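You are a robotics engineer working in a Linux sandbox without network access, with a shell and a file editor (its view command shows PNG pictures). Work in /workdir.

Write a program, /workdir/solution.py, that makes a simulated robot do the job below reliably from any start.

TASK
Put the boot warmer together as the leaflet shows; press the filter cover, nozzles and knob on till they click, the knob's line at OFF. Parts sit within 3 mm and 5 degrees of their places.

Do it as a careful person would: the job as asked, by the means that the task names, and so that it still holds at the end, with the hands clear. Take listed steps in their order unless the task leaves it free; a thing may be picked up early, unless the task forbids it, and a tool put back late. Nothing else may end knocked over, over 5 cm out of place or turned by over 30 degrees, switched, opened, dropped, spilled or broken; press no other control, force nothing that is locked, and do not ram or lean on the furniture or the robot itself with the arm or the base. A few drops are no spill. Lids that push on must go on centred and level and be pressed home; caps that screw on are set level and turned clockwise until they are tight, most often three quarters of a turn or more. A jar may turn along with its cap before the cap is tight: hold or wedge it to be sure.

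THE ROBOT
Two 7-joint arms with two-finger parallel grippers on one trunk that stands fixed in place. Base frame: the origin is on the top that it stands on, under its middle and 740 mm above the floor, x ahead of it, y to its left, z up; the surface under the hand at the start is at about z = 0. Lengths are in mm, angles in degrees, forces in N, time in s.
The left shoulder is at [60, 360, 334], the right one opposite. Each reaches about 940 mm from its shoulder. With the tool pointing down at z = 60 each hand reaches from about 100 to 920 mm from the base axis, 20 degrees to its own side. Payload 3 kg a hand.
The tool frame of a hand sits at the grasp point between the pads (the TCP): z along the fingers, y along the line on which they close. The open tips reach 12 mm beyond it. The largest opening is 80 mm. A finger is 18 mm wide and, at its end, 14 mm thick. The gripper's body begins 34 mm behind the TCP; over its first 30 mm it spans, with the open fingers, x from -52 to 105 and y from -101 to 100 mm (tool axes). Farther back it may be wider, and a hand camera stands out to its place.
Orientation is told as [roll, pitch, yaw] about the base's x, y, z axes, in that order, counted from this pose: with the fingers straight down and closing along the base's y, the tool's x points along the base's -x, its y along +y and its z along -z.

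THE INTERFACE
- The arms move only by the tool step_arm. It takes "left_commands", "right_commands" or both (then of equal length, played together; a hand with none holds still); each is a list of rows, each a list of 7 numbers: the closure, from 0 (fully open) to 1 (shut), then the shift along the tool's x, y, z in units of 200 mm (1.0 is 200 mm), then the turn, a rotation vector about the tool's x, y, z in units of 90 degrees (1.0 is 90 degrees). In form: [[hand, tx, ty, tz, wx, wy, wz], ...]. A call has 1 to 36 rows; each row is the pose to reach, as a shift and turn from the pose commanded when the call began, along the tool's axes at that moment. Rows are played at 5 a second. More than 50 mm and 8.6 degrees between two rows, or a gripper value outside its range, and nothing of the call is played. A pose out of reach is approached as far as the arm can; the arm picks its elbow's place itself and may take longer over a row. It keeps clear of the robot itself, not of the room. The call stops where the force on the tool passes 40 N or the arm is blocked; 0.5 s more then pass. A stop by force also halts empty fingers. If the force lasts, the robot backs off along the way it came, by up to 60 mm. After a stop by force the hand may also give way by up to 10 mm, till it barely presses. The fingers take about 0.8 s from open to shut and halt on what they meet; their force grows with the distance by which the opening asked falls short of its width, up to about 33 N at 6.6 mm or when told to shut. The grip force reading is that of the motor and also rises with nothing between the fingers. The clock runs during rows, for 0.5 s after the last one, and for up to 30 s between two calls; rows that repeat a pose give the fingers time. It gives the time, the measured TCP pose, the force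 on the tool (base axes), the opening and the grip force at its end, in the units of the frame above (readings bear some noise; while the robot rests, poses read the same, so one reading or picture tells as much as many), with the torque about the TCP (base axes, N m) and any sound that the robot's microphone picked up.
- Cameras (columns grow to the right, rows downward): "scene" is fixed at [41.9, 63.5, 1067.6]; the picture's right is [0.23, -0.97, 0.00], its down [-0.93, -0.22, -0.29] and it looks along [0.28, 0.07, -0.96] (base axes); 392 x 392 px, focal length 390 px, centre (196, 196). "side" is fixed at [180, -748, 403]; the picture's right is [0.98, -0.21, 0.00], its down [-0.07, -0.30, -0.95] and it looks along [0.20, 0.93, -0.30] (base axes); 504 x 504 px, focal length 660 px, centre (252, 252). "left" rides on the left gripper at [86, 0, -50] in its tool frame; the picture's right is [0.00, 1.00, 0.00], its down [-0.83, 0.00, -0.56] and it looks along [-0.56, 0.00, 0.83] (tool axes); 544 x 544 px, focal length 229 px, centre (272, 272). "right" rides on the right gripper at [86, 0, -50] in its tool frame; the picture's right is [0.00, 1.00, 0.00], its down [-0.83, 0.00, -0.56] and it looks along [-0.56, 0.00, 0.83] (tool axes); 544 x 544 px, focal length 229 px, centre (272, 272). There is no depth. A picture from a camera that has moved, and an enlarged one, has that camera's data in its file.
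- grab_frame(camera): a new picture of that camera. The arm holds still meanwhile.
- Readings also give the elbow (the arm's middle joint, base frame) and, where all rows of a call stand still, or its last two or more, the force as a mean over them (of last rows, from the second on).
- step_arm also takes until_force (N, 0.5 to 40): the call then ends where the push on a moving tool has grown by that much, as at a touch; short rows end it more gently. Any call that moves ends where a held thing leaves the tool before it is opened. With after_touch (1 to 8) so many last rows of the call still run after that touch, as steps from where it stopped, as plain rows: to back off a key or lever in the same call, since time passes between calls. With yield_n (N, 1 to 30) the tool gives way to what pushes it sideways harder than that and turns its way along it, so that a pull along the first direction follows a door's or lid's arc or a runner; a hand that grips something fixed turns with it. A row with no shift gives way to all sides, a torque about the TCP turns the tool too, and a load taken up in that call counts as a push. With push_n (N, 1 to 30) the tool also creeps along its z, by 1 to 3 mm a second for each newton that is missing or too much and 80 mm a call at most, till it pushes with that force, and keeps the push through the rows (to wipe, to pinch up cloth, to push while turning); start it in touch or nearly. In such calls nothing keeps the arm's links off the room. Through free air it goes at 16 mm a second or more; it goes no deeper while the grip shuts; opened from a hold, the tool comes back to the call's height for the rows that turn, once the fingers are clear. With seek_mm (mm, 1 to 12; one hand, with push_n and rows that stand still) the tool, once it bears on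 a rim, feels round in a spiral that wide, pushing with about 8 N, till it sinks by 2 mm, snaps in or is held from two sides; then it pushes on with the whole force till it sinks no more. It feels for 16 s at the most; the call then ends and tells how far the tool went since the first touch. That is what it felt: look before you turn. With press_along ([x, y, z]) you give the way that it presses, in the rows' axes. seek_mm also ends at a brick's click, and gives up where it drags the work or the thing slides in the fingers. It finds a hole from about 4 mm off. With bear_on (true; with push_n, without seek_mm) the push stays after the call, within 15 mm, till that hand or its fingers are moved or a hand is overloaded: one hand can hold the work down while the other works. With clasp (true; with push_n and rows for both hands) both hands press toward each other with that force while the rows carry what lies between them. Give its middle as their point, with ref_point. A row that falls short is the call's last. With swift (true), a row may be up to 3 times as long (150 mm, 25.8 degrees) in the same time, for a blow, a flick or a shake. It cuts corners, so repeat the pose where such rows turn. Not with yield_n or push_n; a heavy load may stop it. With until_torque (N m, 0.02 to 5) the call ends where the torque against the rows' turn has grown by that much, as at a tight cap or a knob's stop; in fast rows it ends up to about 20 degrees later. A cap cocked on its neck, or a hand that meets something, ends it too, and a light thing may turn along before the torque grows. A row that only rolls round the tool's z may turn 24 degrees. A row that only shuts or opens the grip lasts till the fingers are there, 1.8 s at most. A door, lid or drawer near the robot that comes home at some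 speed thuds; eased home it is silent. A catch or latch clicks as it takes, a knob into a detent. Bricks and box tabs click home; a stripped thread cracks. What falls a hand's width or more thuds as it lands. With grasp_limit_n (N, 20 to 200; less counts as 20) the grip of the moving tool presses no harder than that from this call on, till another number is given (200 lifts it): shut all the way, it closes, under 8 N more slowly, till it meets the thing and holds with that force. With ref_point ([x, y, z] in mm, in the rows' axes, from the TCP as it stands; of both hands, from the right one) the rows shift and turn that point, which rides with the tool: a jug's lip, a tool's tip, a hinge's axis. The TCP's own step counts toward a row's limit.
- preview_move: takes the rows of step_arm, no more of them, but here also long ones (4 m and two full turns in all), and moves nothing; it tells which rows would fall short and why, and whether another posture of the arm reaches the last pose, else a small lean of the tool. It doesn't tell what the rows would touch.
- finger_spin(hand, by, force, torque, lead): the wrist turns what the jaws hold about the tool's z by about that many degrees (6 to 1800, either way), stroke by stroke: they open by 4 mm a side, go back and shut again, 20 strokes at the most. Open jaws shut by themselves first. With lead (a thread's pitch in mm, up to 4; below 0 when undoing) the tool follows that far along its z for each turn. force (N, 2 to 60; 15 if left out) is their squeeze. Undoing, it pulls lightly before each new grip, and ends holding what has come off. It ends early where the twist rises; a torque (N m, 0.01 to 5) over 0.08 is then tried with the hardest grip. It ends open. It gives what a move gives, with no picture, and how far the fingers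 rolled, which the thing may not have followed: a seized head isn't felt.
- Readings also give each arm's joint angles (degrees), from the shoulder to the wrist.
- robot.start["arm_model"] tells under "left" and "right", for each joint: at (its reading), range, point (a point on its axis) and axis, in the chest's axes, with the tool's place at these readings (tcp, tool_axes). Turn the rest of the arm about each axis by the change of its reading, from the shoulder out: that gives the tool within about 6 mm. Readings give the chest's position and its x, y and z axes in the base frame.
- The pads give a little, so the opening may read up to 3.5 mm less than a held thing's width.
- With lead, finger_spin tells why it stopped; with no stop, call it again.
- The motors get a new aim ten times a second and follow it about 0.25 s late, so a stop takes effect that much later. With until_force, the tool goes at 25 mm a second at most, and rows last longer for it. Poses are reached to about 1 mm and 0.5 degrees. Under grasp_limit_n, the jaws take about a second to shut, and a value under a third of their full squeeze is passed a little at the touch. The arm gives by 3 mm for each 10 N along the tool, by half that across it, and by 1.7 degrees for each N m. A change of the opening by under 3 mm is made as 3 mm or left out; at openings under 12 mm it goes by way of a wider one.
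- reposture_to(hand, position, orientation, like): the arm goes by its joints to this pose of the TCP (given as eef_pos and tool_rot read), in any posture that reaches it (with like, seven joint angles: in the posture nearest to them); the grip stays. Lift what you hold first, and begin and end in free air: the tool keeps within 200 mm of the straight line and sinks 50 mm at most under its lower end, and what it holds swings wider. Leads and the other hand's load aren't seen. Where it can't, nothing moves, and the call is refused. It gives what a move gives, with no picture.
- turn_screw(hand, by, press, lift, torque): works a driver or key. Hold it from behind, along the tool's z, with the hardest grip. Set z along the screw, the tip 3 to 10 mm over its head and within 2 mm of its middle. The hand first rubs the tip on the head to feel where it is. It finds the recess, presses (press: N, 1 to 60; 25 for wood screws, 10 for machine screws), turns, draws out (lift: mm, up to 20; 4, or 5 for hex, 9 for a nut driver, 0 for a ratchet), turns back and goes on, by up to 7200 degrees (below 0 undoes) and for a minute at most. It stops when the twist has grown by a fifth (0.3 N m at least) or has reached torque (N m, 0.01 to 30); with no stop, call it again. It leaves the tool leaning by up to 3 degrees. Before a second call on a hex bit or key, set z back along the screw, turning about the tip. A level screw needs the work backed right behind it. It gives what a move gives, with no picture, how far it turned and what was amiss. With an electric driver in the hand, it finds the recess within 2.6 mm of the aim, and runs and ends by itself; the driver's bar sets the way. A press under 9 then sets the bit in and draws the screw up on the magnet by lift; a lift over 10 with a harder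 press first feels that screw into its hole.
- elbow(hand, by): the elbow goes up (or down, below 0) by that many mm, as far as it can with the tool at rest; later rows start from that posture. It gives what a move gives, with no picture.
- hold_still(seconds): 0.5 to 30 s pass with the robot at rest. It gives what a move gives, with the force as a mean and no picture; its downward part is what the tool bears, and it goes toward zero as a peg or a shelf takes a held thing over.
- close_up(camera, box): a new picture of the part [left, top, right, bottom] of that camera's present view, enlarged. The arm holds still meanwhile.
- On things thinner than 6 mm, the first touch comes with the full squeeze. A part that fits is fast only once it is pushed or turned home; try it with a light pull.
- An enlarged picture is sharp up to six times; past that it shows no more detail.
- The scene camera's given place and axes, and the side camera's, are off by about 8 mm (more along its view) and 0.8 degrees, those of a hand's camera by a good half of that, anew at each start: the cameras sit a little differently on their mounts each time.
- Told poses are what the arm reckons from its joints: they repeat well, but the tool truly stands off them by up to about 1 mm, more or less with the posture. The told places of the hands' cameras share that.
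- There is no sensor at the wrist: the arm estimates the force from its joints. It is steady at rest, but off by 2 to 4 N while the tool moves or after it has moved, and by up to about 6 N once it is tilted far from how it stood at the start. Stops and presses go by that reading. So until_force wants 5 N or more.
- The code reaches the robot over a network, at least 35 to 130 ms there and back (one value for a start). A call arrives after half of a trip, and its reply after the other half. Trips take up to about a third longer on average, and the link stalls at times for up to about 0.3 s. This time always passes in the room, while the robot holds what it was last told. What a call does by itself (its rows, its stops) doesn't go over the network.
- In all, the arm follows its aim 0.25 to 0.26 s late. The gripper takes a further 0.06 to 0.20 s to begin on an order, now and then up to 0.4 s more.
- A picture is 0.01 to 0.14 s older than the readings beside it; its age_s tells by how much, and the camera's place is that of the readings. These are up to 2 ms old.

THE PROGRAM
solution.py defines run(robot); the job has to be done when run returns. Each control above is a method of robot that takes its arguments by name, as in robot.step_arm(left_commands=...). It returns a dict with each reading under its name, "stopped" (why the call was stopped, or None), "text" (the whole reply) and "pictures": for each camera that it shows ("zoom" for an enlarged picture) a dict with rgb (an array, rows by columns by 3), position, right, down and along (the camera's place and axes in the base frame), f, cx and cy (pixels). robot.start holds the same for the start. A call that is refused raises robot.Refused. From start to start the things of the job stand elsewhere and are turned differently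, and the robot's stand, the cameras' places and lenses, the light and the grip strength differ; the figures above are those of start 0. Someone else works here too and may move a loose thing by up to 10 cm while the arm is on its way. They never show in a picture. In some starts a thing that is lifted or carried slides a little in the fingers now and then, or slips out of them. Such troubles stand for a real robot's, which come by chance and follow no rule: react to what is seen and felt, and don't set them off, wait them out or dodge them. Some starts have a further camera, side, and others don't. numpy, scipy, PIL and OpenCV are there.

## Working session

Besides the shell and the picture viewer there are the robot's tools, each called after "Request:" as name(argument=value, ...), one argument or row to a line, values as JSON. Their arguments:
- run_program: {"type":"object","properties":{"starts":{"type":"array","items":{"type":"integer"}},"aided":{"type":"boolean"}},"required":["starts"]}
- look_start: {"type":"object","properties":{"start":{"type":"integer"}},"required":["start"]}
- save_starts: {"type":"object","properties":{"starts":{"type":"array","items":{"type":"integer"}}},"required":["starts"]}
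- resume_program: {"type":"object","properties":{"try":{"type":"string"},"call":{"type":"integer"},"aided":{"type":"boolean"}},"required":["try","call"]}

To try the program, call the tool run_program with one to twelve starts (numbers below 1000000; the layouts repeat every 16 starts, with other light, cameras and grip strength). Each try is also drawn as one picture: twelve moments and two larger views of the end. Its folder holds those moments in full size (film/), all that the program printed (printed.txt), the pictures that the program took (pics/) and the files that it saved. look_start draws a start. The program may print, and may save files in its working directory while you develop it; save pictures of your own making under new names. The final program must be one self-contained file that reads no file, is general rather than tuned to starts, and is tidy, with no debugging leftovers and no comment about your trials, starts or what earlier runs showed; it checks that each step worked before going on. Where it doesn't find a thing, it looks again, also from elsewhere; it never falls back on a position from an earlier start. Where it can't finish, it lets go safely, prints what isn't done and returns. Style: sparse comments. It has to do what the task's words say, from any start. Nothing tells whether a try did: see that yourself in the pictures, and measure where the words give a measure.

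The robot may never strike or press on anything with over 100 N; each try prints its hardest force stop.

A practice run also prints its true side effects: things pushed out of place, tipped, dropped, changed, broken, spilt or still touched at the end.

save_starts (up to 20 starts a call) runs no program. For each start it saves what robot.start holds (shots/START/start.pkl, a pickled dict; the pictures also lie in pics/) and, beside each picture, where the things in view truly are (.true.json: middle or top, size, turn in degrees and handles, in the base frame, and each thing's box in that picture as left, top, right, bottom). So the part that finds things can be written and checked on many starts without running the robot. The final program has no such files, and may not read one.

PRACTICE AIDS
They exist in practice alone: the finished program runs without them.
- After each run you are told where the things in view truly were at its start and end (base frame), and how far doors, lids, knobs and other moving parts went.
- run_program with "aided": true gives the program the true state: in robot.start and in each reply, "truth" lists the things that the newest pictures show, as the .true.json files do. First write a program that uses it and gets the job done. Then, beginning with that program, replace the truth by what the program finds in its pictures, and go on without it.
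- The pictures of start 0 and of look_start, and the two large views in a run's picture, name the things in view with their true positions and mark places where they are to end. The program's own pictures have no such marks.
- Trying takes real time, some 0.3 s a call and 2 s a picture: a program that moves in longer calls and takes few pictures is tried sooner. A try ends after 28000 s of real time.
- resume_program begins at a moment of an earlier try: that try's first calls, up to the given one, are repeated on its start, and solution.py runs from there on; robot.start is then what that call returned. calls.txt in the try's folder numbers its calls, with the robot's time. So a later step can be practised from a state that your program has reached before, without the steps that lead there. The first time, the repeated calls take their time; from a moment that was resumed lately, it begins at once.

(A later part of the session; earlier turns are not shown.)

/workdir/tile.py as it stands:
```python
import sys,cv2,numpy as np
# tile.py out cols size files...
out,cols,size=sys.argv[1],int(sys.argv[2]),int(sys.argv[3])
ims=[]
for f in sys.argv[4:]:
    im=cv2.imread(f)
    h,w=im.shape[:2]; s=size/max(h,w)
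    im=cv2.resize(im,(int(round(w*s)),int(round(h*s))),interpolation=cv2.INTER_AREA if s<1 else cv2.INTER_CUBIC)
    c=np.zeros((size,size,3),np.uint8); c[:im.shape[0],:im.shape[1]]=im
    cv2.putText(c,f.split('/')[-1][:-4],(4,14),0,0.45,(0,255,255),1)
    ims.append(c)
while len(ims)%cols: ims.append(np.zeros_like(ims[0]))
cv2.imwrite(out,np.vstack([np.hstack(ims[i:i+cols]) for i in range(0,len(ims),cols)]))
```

View /tmp/b.png

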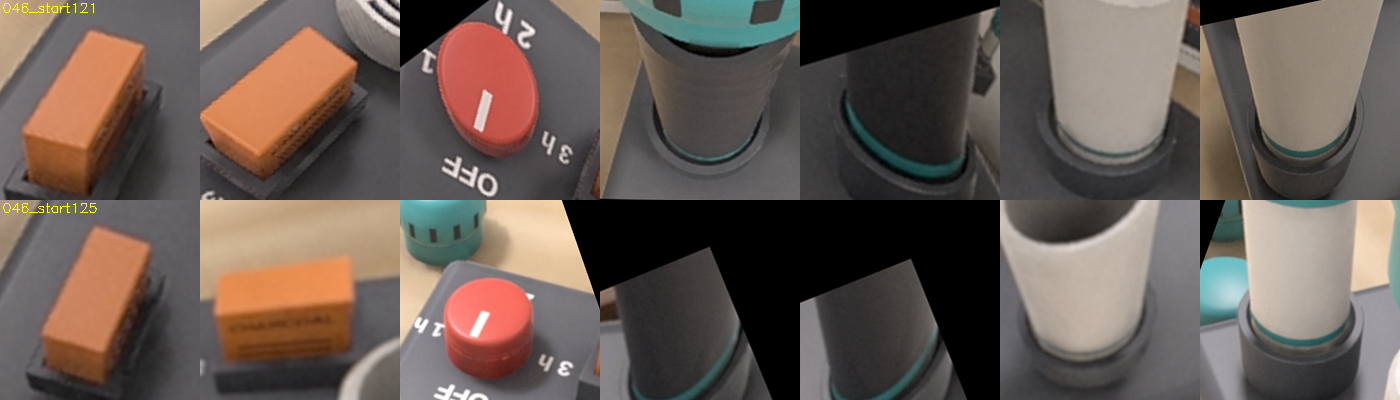

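```bash
cd /workdir; sed -n '/^== #90/,/^STOCK #167/p' runs/046_start122/debug.txt | cut -c1-170; sed -n '/^== #167/,/^== #2/p' runs/046_start122/debug.txt | cut -c1-170 | head -24; sed -n '/^== #252/,/^STOCK #316/p' runs/046_start125/debug.txt | cut -c1-170; grep -E "^==|which_way|INSPECT" runs/046_start125/debug.txt | cut -c1-140 | tail -14; ls runs/046_start125/film | tail -4
```

```text
== #90 air filter socket [400.6 360.6  73. ] ASIDE [451.8 346.9  60. ] tip 0 left tilt 0.0 z 17 cost 7 7 s
  #91 t152.6 step l  [620.8 -21.3 139.5] F [ 0.5  0.6 -0.2] gap 56.3 0.0   
  #96 t160.8 step l  [400.6 360.7 132.1] F [ 1.2 -1.4 -0.4] gap 56.3 0.1   
    @97 settle_base warmer base -> [359.5 314.8   0. ] by [ 0.9 -0.8  0. ] [0. 0. 0.] [0.81, 585.0]
    @98 settle_base warmer base -> [359.5 314.8   0. ] by [ 0.9 -0.8  0. ] [ 0.  0. -0.] [0.82, 585.0]
  #99 t162.4 step l  [401.9 359.1 121.5] F [ 0.9 -1.8  0.5] gap 56.3 0.1   
  #100 t165.0 step l {'until_force': 10} [401.6 360.1  77.3] F [ 0.1  0.3 -0.3] gap 56.3 0.1   
  #101 t167.5 step l {'grasp_limit_n': 20} [401.6 360.1  77.3] F [ 0.1  0.9 -0.4] gap 41.9 18.1   
  #102 t172.3 step l {'until_force': 25} [455.6 347.5  76.9] F [3.9 5.6 0. ] gap 35.5 19.9   
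  #103 t174.4 step l  [455.9 347.4  76.8] F [1.  0.4 0.6] gap 55.7 0.0   
  #104 t176.0 step l  [455.3 345.8 132.6] F [ 0.7  0.6 -0.6] gap 55.7 0.1   
    @105 settle_base warmer base -> [394.7 308.5   0. ] by [-10.4  -3.1   0. ] [0.  0.  1.6] [0.21, 512.0]
TROUBLE #105 the base is not where it was
PRINT the base is not where it was; looking again
    @167 settle timer knob -> [187.2  72.    0. ] by [0.5 0.  0. ] [0. 0. 0.] [0.76, 70.0]
    @167 knob_line timer knob -> [187.2  72.    0. ] by [0. 0. 0.] [  0.    0.  156.8] 1.0
  confirm timer knob [187.2  72.   10. ] 1.81 True
STOCK #167 base(387,309,43) leaf(597,324,132) boar(378,581,8) nozz(350,-22,21) nozz(455,90,21) nozz(472,16,21) nozz(382,83,21) filt(208,335,12) cart(121,229,21) cart(182,
== #167 air filter socket [422.  258.5  73. ] ASIDE [475.  258.5  60. ] tip 0 left tilt 0.0 z 17 cost 5 8 s
  #168 t281.3 step l  [250.9  71.6 303.4] F [0.4 0.  1. ] gap 55.7 0.0   
  #171 t285.3 step l  [421.7 258.4 132.2] F [-0.5  0.1  0.2] gap 55.7 0.0   
    @172 settle_base warmer base -> [387.6 309.7   0. ] by [0.8 0.7 0. ] [0.  0.  0.1] [0.82, 688.0]
    @172 settle nozzle -> [456.3  89.7   0. ] by [0.9 0.1 0. ] [0. 0. 0.] [0.93, 29.0]
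    @172 settle nozzle -> [382.2  83.2   0. ] by [0. 0. 0.] [0. 0. 0.] [0.0, 0.0]
    @173 settle_base warmer base -> [387.6 309.7   0. ] by [0.8 0.7 0. ] [0.  0.  0.1] [0.83, 688.0]
  #174 t287.1 step l  [422.6 259.8 121.9] F [-0.1  1.3 -0.5] gap 55.7 0.0   
  #175 t289.7 step l {'until_force': 10} [422.6 259.4  76.1] F [1.2 0.  0.5] gap 55.7 0.1   
  #176 t291.7 step l {'grasp_limit_n': 20} [422.1 259.6  76. ] F [0.3 3.5 0.5] gap 41.6 17.5   
  #177 t293.1 step l {'until_force': 25} [426.8 258.7  75.7] F [ 5.8 -1.9  0.6] gap 41.6 21.2 touch  
  #178 t295.3 step l {'until_force': 25} [440.  258.8  75. ] F [4.4 0.4 0.3] gap 41.9 22.3 touch  
  #179 t297.8 step l {'until_force': 25} [457.7 258.8  75.5] F [4.9 0.7 0. ] gap 41.9 23.3 touch  
  #180 t299.3 step l {'until_force': 25} [461.5 258.6  75.5] F [ 4.3  1.5 -0.1] gap 41.9 22.8 touch  
  #181 t301.1 step l {'until_force': 25} [469.8 258.3  76.2] F [ 4.8 -2.2 -0.4] gap 41.9 20.5 touch  
  #182 t302.8 step l {'until_force': 25} [474.  258.6  76. ] F [-9.2 -1.1  1.5] gap 41.9 20.9   
  #183 t304.6 step l  [474.1 258.6  76. ] F [-0.3  0.2  0.7] gap 56.0 0.0   
  #184 t306.3 step l  [476.4 258.8 132.3] F [ 0.6  0.1 -1. ] gap 56.0 0.0   
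    @185 settle_base warmer base -> [429.4 298.8   0. ] by [-1.6 -3.   0. ] [0.  0.  0.8] [0.79, 671.0]
== #185 air filter air filter [207.7 335.3  12. ] FIT right tilt -15.0 z 27 cost 15 4 s
  #190 t320.6 step r  [ 137.5 -359.8  863.2] F [-1.  -2.5 -1.7] gap 58.9 0.1   
  #194 t329.7 step r  [209.4 335.   81.4] F [ 0.3 -0.7 -0.3] gap 58.9 0.1   
    @195 settle_base warmer base -> [429.4 298.8   0. ] by [0. 0. 0.] [0. 0. 0.] [0.0, 0.0]
    @195 settle air filter -> [206.7 335.1   0. ] by [-1.  -0.2  0. ] [0. 0. 0.] [1.0, 70.0]
== #252 charcoal cartridge socket [400.5 159.7  73. ] ASIDE [446.4 127.6  60. ] tip 0 right tilt 0.0 z 17 cost 5 9 s
  #253 t392.5 step r  [ 519.7 -240.7  198.9] F [-0.9  0.9  1.1] gap 56.3 0.1   
  #256 t397.9 step r  [400.8 159.6 132. ] F [-1.1 -0.1 -0.1] gap 56.3 0.0   
    @257 settle_base warmer base -> [359.1 114.1   0. ] by [ 0.5 -0.5  0. ] [ 0.   0.  -0.1] [0.76, 496.0]
    @258 settle_base warmer base -> [359.1 114.1   0. ] by [ 0.5 -0.5  0. ] [ 0.   0.  -0.1] [0.76, 496.0]
  #259 t399.6 step r  [400.5 159.5 122.2] F [-0.7 -0.4  0.7] gap 56.3 0.0   
  #260 t402.2 step r {'until_force': 10} [400.7 159.1  76.9] F [-0.2  0.   0.5] gap 56.3 0.0   
  #261 t404.2 step r {'grasp_limit_n': 20} [400.8 159.2  76.9] F [ 0.4  0.7 -0.5] gap 41.6 17.8   
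  #262 t409.3 step r {'until_force': 25} [446.8 128.   75.1] F [-5.   4.9  1.3] gap 41.4 17.4   
  #263 t411.6 step r  [446.8 128.   75. ] F [-1.3  0.6  1.5] gap 56.5 0.1   
  #264 t413.2 step r  [449.  126.1 132.2] F [-0.9  0.8  0.3] gap 56.5 0.1   
    @265 settle_base warmer base -> [394.   96.3   0. ] by [-1.3  2.2  0. ] [0.  0.  1.2] [0.38, 552.0]
TROUBLE #265 the base is not where it was
PRINT the base is not where it was; looking again
STOCK #316 base(389,95,43) leaf(595,114,132) boar(375,359,8) nozz(409,-110,21) nozz(375,-191,21) nozz(283,-218,21) nozz(221,-82,21) cart(203,346,21) knob(138,-79,10) long
== #252 charcoal cartridge socket [400.5 159.7  73. ] ASIDE [446.4 127.6  60. ] tip 0 right tilt 0.0 z 17 cost 5 9 s
== #316 charcoal cartridge charcoal cartridge [202.8 345.9  21. ] ASIDE [160. 140.   0.] tip 0 right tilt -22.5 z 43 cost 24 9 s
== #339 charcoal cartridge charcoal cartridge [159.8 140.2  21. ] FIT right tilt 0.0 z 44 cost 7 1 s
== #365 timer knob timer knob [138.3 -79.1  10. ] FIT left tilt 0.0 z 23 cost 6 1 s
== #403 long tube long tube [456.2 415.3  80. ] FIT left tilt 0.0 z 144 cost 1 2 s
== #429 long tube long tube [ 520.  -240.3   80. ] FIT right tilt 0.0 z 144 cost 1 1 s
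== #460 short tube short tube [352.  479.6  50. ] FIT left tilt 15.0 z 84 cost 4 3 s
  INSPECT #551 short tube [353.7 475.8  43.8] -> [352.9 476.3  52.1] tilt 0 share 0.73 3 views 0.91
== #551 short tube short tube [352.9 476.3  52.1] FIT left tilt -15.0 z 84 cost 4 2 s
== #578 short tube short tube [243.8 294.6  16. ] FIT right tilt 90.0 z 50 cost 32 2 s
== #611 nozzle nozzle [ 283.1 -217.6   21. ] FIT left tilt 0.0 z 26 cost 4 3 s
== #642 nozzle nozzle [220.5 -82.   21. ] FIT left tilt 0.0 z 26 cost 3 3 s
== #669 nozzle nozzle [ 374.7 -191.1   21. ] FIT right tilt 0.0 z 26 cost 4 3 s
== #700 nozzle nozzle [ 408.9 -110.1   21. ] FIT right tilt -15.0 z 32 cost 15 2 s
08_691s.png
09_808s.png
10_945s.png
11_1091s.png
```

```bash
cd /workdir; export OMP_NUM_THREADS=1; python3 tile.py /tmp/a.png 3 500 $(ls runs/046_start125/v6[3-9]*settle_base*jpg runs/046_start125/v7*settle_base*jpg | tail -6)
```

```text
(no output)
```

View /tmp/a.png

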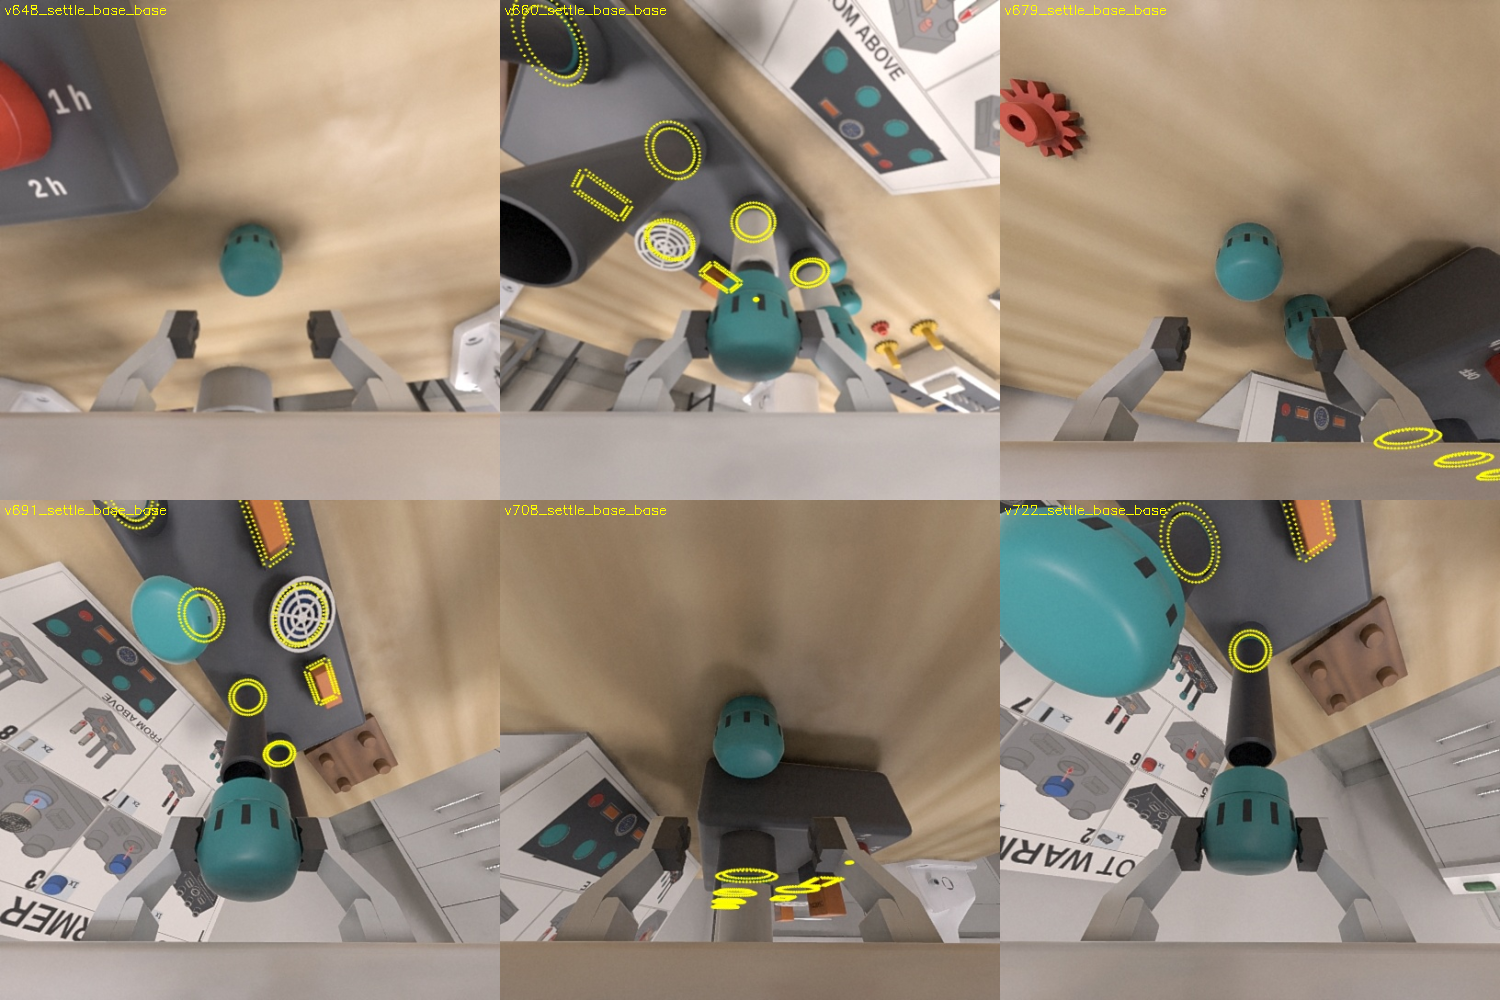

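```bash
cd /workdir; export OMP_NUM_THREADS=1; python3 tile.py /tmp/a.png 4 380 $(ls runs/046_start125/v*settle_mouth*jpg)
```

```text
(no output)
```

View /tmp/a.png

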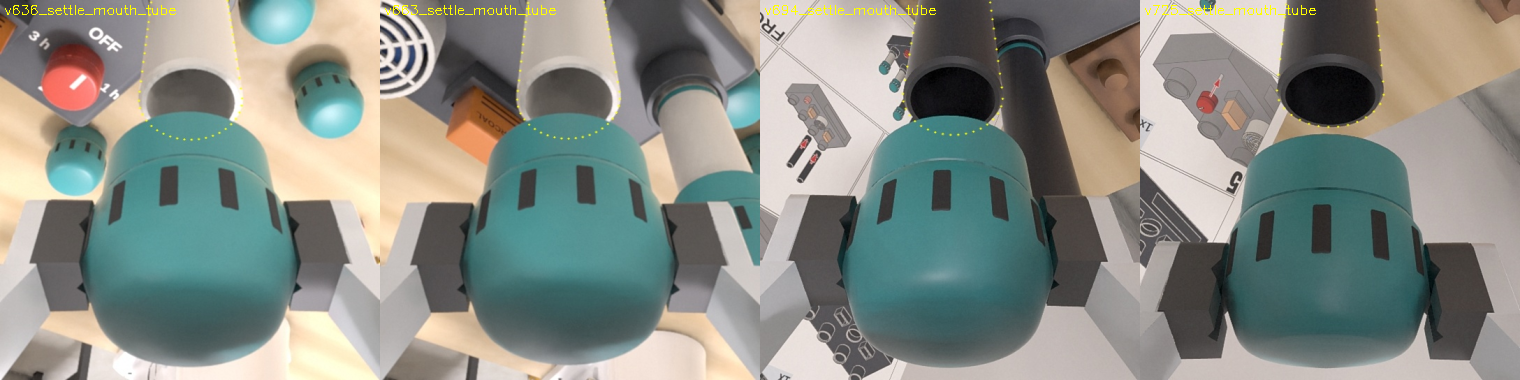

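```bash
cd /workdir; export OMP_NUM_THREADS=1; cat t_rand.py
```

```text
from t_plan import *
import pickle,os
from rp import topview
if os.path.exists('/tmp/pool.pkl'): pool=pickle.load(open('/tmp/pool.pkl','rb'))
else:
    pool={}
    for s in range(16):
        P,b=setup(s); by=[t for t in P.things if t.kind is BOARD][0].T[1,3]
        for t in P.loose(): pool.setdefault('x' if t.kind in (*TUBES,CARTRIDGE) else t.kind.name,[]).append(t.middle[:2]-(0,by))
    pickle.dump(pool,open('/tmp/pool.pkl','wb'))
def make(seed):
    r=np.random.default_rng(seed); P,base=setup(int(r.integers(16))); board=[t for t in P.things if t.kind is BOARD][0]; by=board.T[1,3]
    P.things=[t for t in P.things if t.kind not in KIT]; lying=r.integers(16)
    n=0
    for kind,count in KIT.items():
        for _ in range(count):
            R=turn(Z,r.uniform(0,360))
            if kind in TUBES:
                if n==lying: R=R@turn(Y,90)
                n+=1
            pts=pool['x' if kind in (*TUBES,CARTRIDGE) else kind.name]
            while 1:
                xy=pts[r.integers(len(pts))]+(0,by)+r.normal(0,15,2); t=Thing(kind,shifted(kind.resting(R),(*xy,0))); sh=place(t.T[None],kind.shell)
                if (room(sh,[s for u in P.things if u.kind in KIT for s in u.solids])[0]>22 and room(sh,base.solids)[0]>21 and room(sh,P.fixtures[1:])[0]>25
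                    and room(sh,[s for u in P.things if u.kind not in KIT for s in u.solids])[0]>12): break
            P.things.append(t)
    return P,base
def play(P,base,tag):
    line=''; bad=False; worst=0
    for st in leaflet_steps():
      for n in range(12):
        goal=base.T@st.seat
        r=P.next_transfer(st,goal)
        if not r or n==11:
            part=P.loose(st.kind)[0]; line+=f"{st.kind.name} {'LOOP' if r else 'FAIL'}{part.middle}{'' if part.upright else '~'} | "
            topview(P,f'/tmp/fail_{tag}.png'); pickle.dump(([(t.kind.name,t.T,t.fitted) for t in P.things],st.kind.name,goal),open(f'/tmp/fail_{tag}.pkl','wb')); return line
        pick,put,part=r.pick,r.put,r.part; h=pick.hand; P.q[other_hand(h)]=PARKED[other_hand(h)]; worst=max(worst,r.cost)
        a=Router(P,h,pick.q_above,pick.grasp.gap).route(); P.q[h]=pick.q_above
        if part.kind is COLLAR:
            d=r.goal[:3,3]-part.T[:3,3]; b0=base.T; base.T=dragged(base.T,part.T[:3,3],d)
            for t in P.things:
                if t.fitted: t.T=base.T@np.linalg.inv(b0)@t.T
            line+='SLIDE '; continue
        b=Router(P,h,put.q_above,pick.grasp.width,part,np.linalg.inv(pick.grasp.T)).route(); P.q[h]=put.q_above
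        fin=r.goal is goal
        if r.stroke:
            t,d=r.stroke; t.T=shifted(t.T,d-7*unit(d)); P.q[h]=put.q_above; line+=f'RAKE {t.kind.name.split()[-1][:4]}{d[:2].round()} c{r.cost:.0f} '+('' if a and b else 'NOROUTE ')
            r=P.put_away(part,pick,np.linalg.inv(pick.grasp.T)); part.T=r.goal; continue
        line+=('' if fin else 'a ')+('' if a and b else f'NOROUTE {part.kind.name} {bool(a)} {bool(b)} ')
        part.T=r.goal
        if fin: part.fitted=True; break
    return line+f'c{worst:.0f}'
if __name__=='__main__':
    for s in map(int,sys.argv[1:]):
        t0=time.time(); P,base=make(s); print(s,play(P,base,s),round(time.time()-t0),flush=True)
run 037 (56-66,69): 11/12; start 58 cut off, probably OOM kill (oom_kill=1; 12x340MB) -> reduce memory
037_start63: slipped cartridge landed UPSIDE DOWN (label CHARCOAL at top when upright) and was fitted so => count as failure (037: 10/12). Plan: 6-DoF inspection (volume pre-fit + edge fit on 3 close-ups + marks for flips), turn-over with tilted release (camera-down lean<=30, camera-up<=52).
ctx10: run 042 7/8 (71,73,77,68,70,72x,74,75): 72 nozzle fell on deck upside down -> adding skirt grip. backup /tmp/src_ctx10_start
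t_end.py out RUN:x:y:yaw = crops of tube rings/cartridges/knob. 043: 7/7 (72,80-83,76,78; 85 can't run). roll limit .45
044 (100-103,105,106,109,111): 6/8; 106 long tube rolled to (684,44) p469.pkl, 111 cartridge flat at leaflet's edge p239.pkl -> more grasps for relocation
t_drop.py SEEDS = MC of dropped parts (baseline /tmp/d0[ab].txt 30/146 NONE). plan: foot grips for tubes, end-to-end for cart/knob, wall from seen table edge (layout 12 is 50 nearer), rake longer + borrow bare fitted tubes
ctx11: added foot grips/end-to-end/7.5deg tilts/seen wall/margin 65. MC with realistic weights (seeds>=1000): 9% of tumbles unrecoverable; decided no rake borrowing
```

```bash
cd /workdir; export OMP_NUM_THREADS=1; (python3 t_rand.py $(seq 200 219) > /tmp/ra.txt 2>&1 &) ; (python3 t_rand.py $(seq 220 239) > /tmp/rb.txt 2>&1 &) ; sleep 575; cat /tmp/r[ab].txt
```

```text
200 a a c21 63
201 a RAKE cart[ 38. 142.] c21 c24 86
202 c20 56
203 a c22 54
204 a c19 60
205 a a c31 62
206 c24 46
207 c18 47
208 c24 45
209 a c20 53
220 a a c10 71
221 c27 60
222 a a a c17 69
223 SLIDE a a c23 74
224 a c22 58
225 RAKE cart[104. 104.] c17 c19 94
226 c11 35
```

```bash
sleep 570; cat /tmp/r[ab].txt | tail -n +11 | grep -v "^22[0-6]"
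```

```text
210 a a a c49 87
211 a c30 52
212 c19 24
213 a c24 59
214 a SLIDE a c40 84
215 a a c18 70
216 c15 51
217 a SLIDE a c19 103
218 a c20 71
227 a SLIDE a a a a c29 116
228 SLIDE a a a a a c19 93
229 a c21 46
230 a c30 63
231 a c14 49
232 SLIDE RAKE cart[ 38. 142.] c12 c26 72
233 c19 49
234 a RAKE cart[ -74. -127.] c23 c23 138
235 SLIDE a c24 90
```

```bash
cd /workdir; pkill -f t_rand.py; tail -n 3 /tmp/r[ab].txt; cat exp/droprun.py; sed -n 80,140p exp/debug.py
```

```text
==> /tmp/ra.txt <==
216 c15 51
217 a SLIDE a c19 103
218 a c20 71

==> /tmp/rb.txt <==
233 c19 49
234 a RAKE cart[ -74. -127.] c23 c23 138
235 SLIDE a c24 90


def run(robot):
    job = Job(robot); job.begin(); arms, plan = job.arms, job.plan
    rng = np.random.default_rng(int(abs(robot.start['left_eef_pos'][0] * 10)) + 1)
    pool = plan.loose(CARTRIDGE) + plan.loose(KNOB) + plan.loose(COVER) + plan.loose(NOZZLE)[:1] + plan.loose(FILTER) + [plan.loose(TUBES[rng.integers(2)])[0]]
    parts = [pool[i] for i in rng.permutation(len(pool))[:3]]
    before = [p.T for p in parts]
    drop_parts(job, rng, parts)
    for p, T in zip(parts, before):
        if p.T is not T: plan.things.remove(p); plan.upset = True
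    try:
        job.survey()
        for step in job.steps: job.complete(step)
    except Trouble as trouble:
        print(f"stopped: {trouble}")
    job.withdraw()
    _overlay(views[0], [part], 'inspect')
    return r
_stays = Job.look_at_seat
def _stays_logged(self, part, seat, hand):
    global adjust
    f = adjust
    def g(thing, *b, **k):
        T0 = thing.T; r = f(thing, *b, **k); _say('    stays', thing.kind.name, thing.T[:3, 3] - seat[:3, 3], np.round(r, 2).tolist(), 'in hand', round((T0 - seat)[2, 3], 1)); return r
    adjust = g
    try: return _stays(self, part, seat, hand)
    finally:
        adjust = f
        if part.kind is KNOB: _say('    LINE', round(gap_between(part.T, seat)[1], 1))
Job.look_at_seat = _stays_logged
_init = Trouble.__init__
def _trouble(self, *a): _say(f'TROUBLE #{_N[0]}', *a); _init(self, *a)
Trouble.__init__ = _trouble
```

```bash
cd /workdir && cat build.sh && cat exp/drop.py && cat exp/droprun.py && wc -l src/*.py && ls runs | tail -5
```

```text
#!/bin/bash
# build.sh [extra.py] : concatenates the sources (and an experiment) into solution.py
cd /workdir; cat src/*.py "$@" > solution.py; python3 -m py_compile solution.py


def _truth(job):
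    t = job.arms.reading.get('truth', [])
    return [x for x in (t['things'] if isinstance(t, dict) else t) if 'centre' in x]

def drop_parts(job, rng, parts, odd=(35, 120)):
    arms, plan = job.arms, job.plan
    for part in parts:
        try:
            t = plan.transfer(part, part.T, STAND_OFF, 24)
            if not t or t.cost > 22: continue
            hand = t.pick.hand
            job.grasp(part, t.pick); job.way_back = t; job.back_out()
            for _ in range(30):
                where = rng.random(); base = plan.base.T
                board = [b for b in plan.things if b.kind is BOARD]
                if where < 0.2: p = place(base, (rng.uniform(-170, 170), rng.uniform(-100, 80), 60))[0]
                elif where < 0.3 and board: p = board[0].middle + (*rng.uniform(-70, 70, 2), 8)
                else: p = plan.bare_table[rng.integers(len(plan.bare_table))]
                if not 200 < p[0] < 540 or np.linalg.norm((p - base[:3, 3])[:2]) > 380: continue
                R = turn(Z, rng.uniform(0, 360)) @ TOOL_DOWN @ turn(Y, rng.uniform(*odd)) @ turn(Z, rng.uniform(-30, 30))
                T = pose(p + rng.uniform(90, 150) * Z, R)
                q = plan.reach(hand, T[None])
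                if q is not None and plan.arm_room(hand, q[None], plan.obstacles((part,)), load=place(arms.grip, part.kind.shell))[0] > 10: break
            else:
                job.put_down(t); continue
            arms.travel(hand, q)
            _say('DROP', part.kind.name, T[:3, 3])
            arms.held = None; arms.jaws(hand, 79); arms.call('hold_still', seconds=1.5)
            part.T = pose(p)
            plan.unseen = plan.unseen + [cylinder(70, 0, p[2] + 45, *p[:2])]
        except Trouble as e:
            try: job.free_hands()
            except Trouble: pass


def run(robot):
    job = Job(robot); job.begin(); arms, plan = job.arms, job.plan
    rng = np.random.default_rng(int(abs(robot.start['left_eef_pos'][0] * 10)) + 1)
    pool = plan.loose(CARTRIDGE) + plan.loose(KNOB) + plan.loose(COVER) + plan.loose(NOZZLE)[:1] + plan.loose(FILTER) + [plan.loose(TUBES[rng.integers(2)])[0]]
    parts = [pool[i] for i in rng.permutation(len(pool))[:3]]
    before = [p.T for p in parts]
    drop_parts(job, rng, parts)
    for p, T in zip(parts, before):
        if p.T is not T: plan.things.remove(p); plan.upset = True
    try:
        job.survey()
        for step in job.steps: job.complete(step)
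    except Trouble as trouble:
        print(f"stopped: {trouble}")
    job.withdraw()
   104 src/a_geometry.py
   103 src/b_arm.py
   160 src/c_things.py
   542 src/d_plan.py
   666 src/e_vision.py
   156 src/f_robot.py
   486 src/g_task.py
  2217 total
046_start123
046_start124
046_start125
046_start126
046_start127
```

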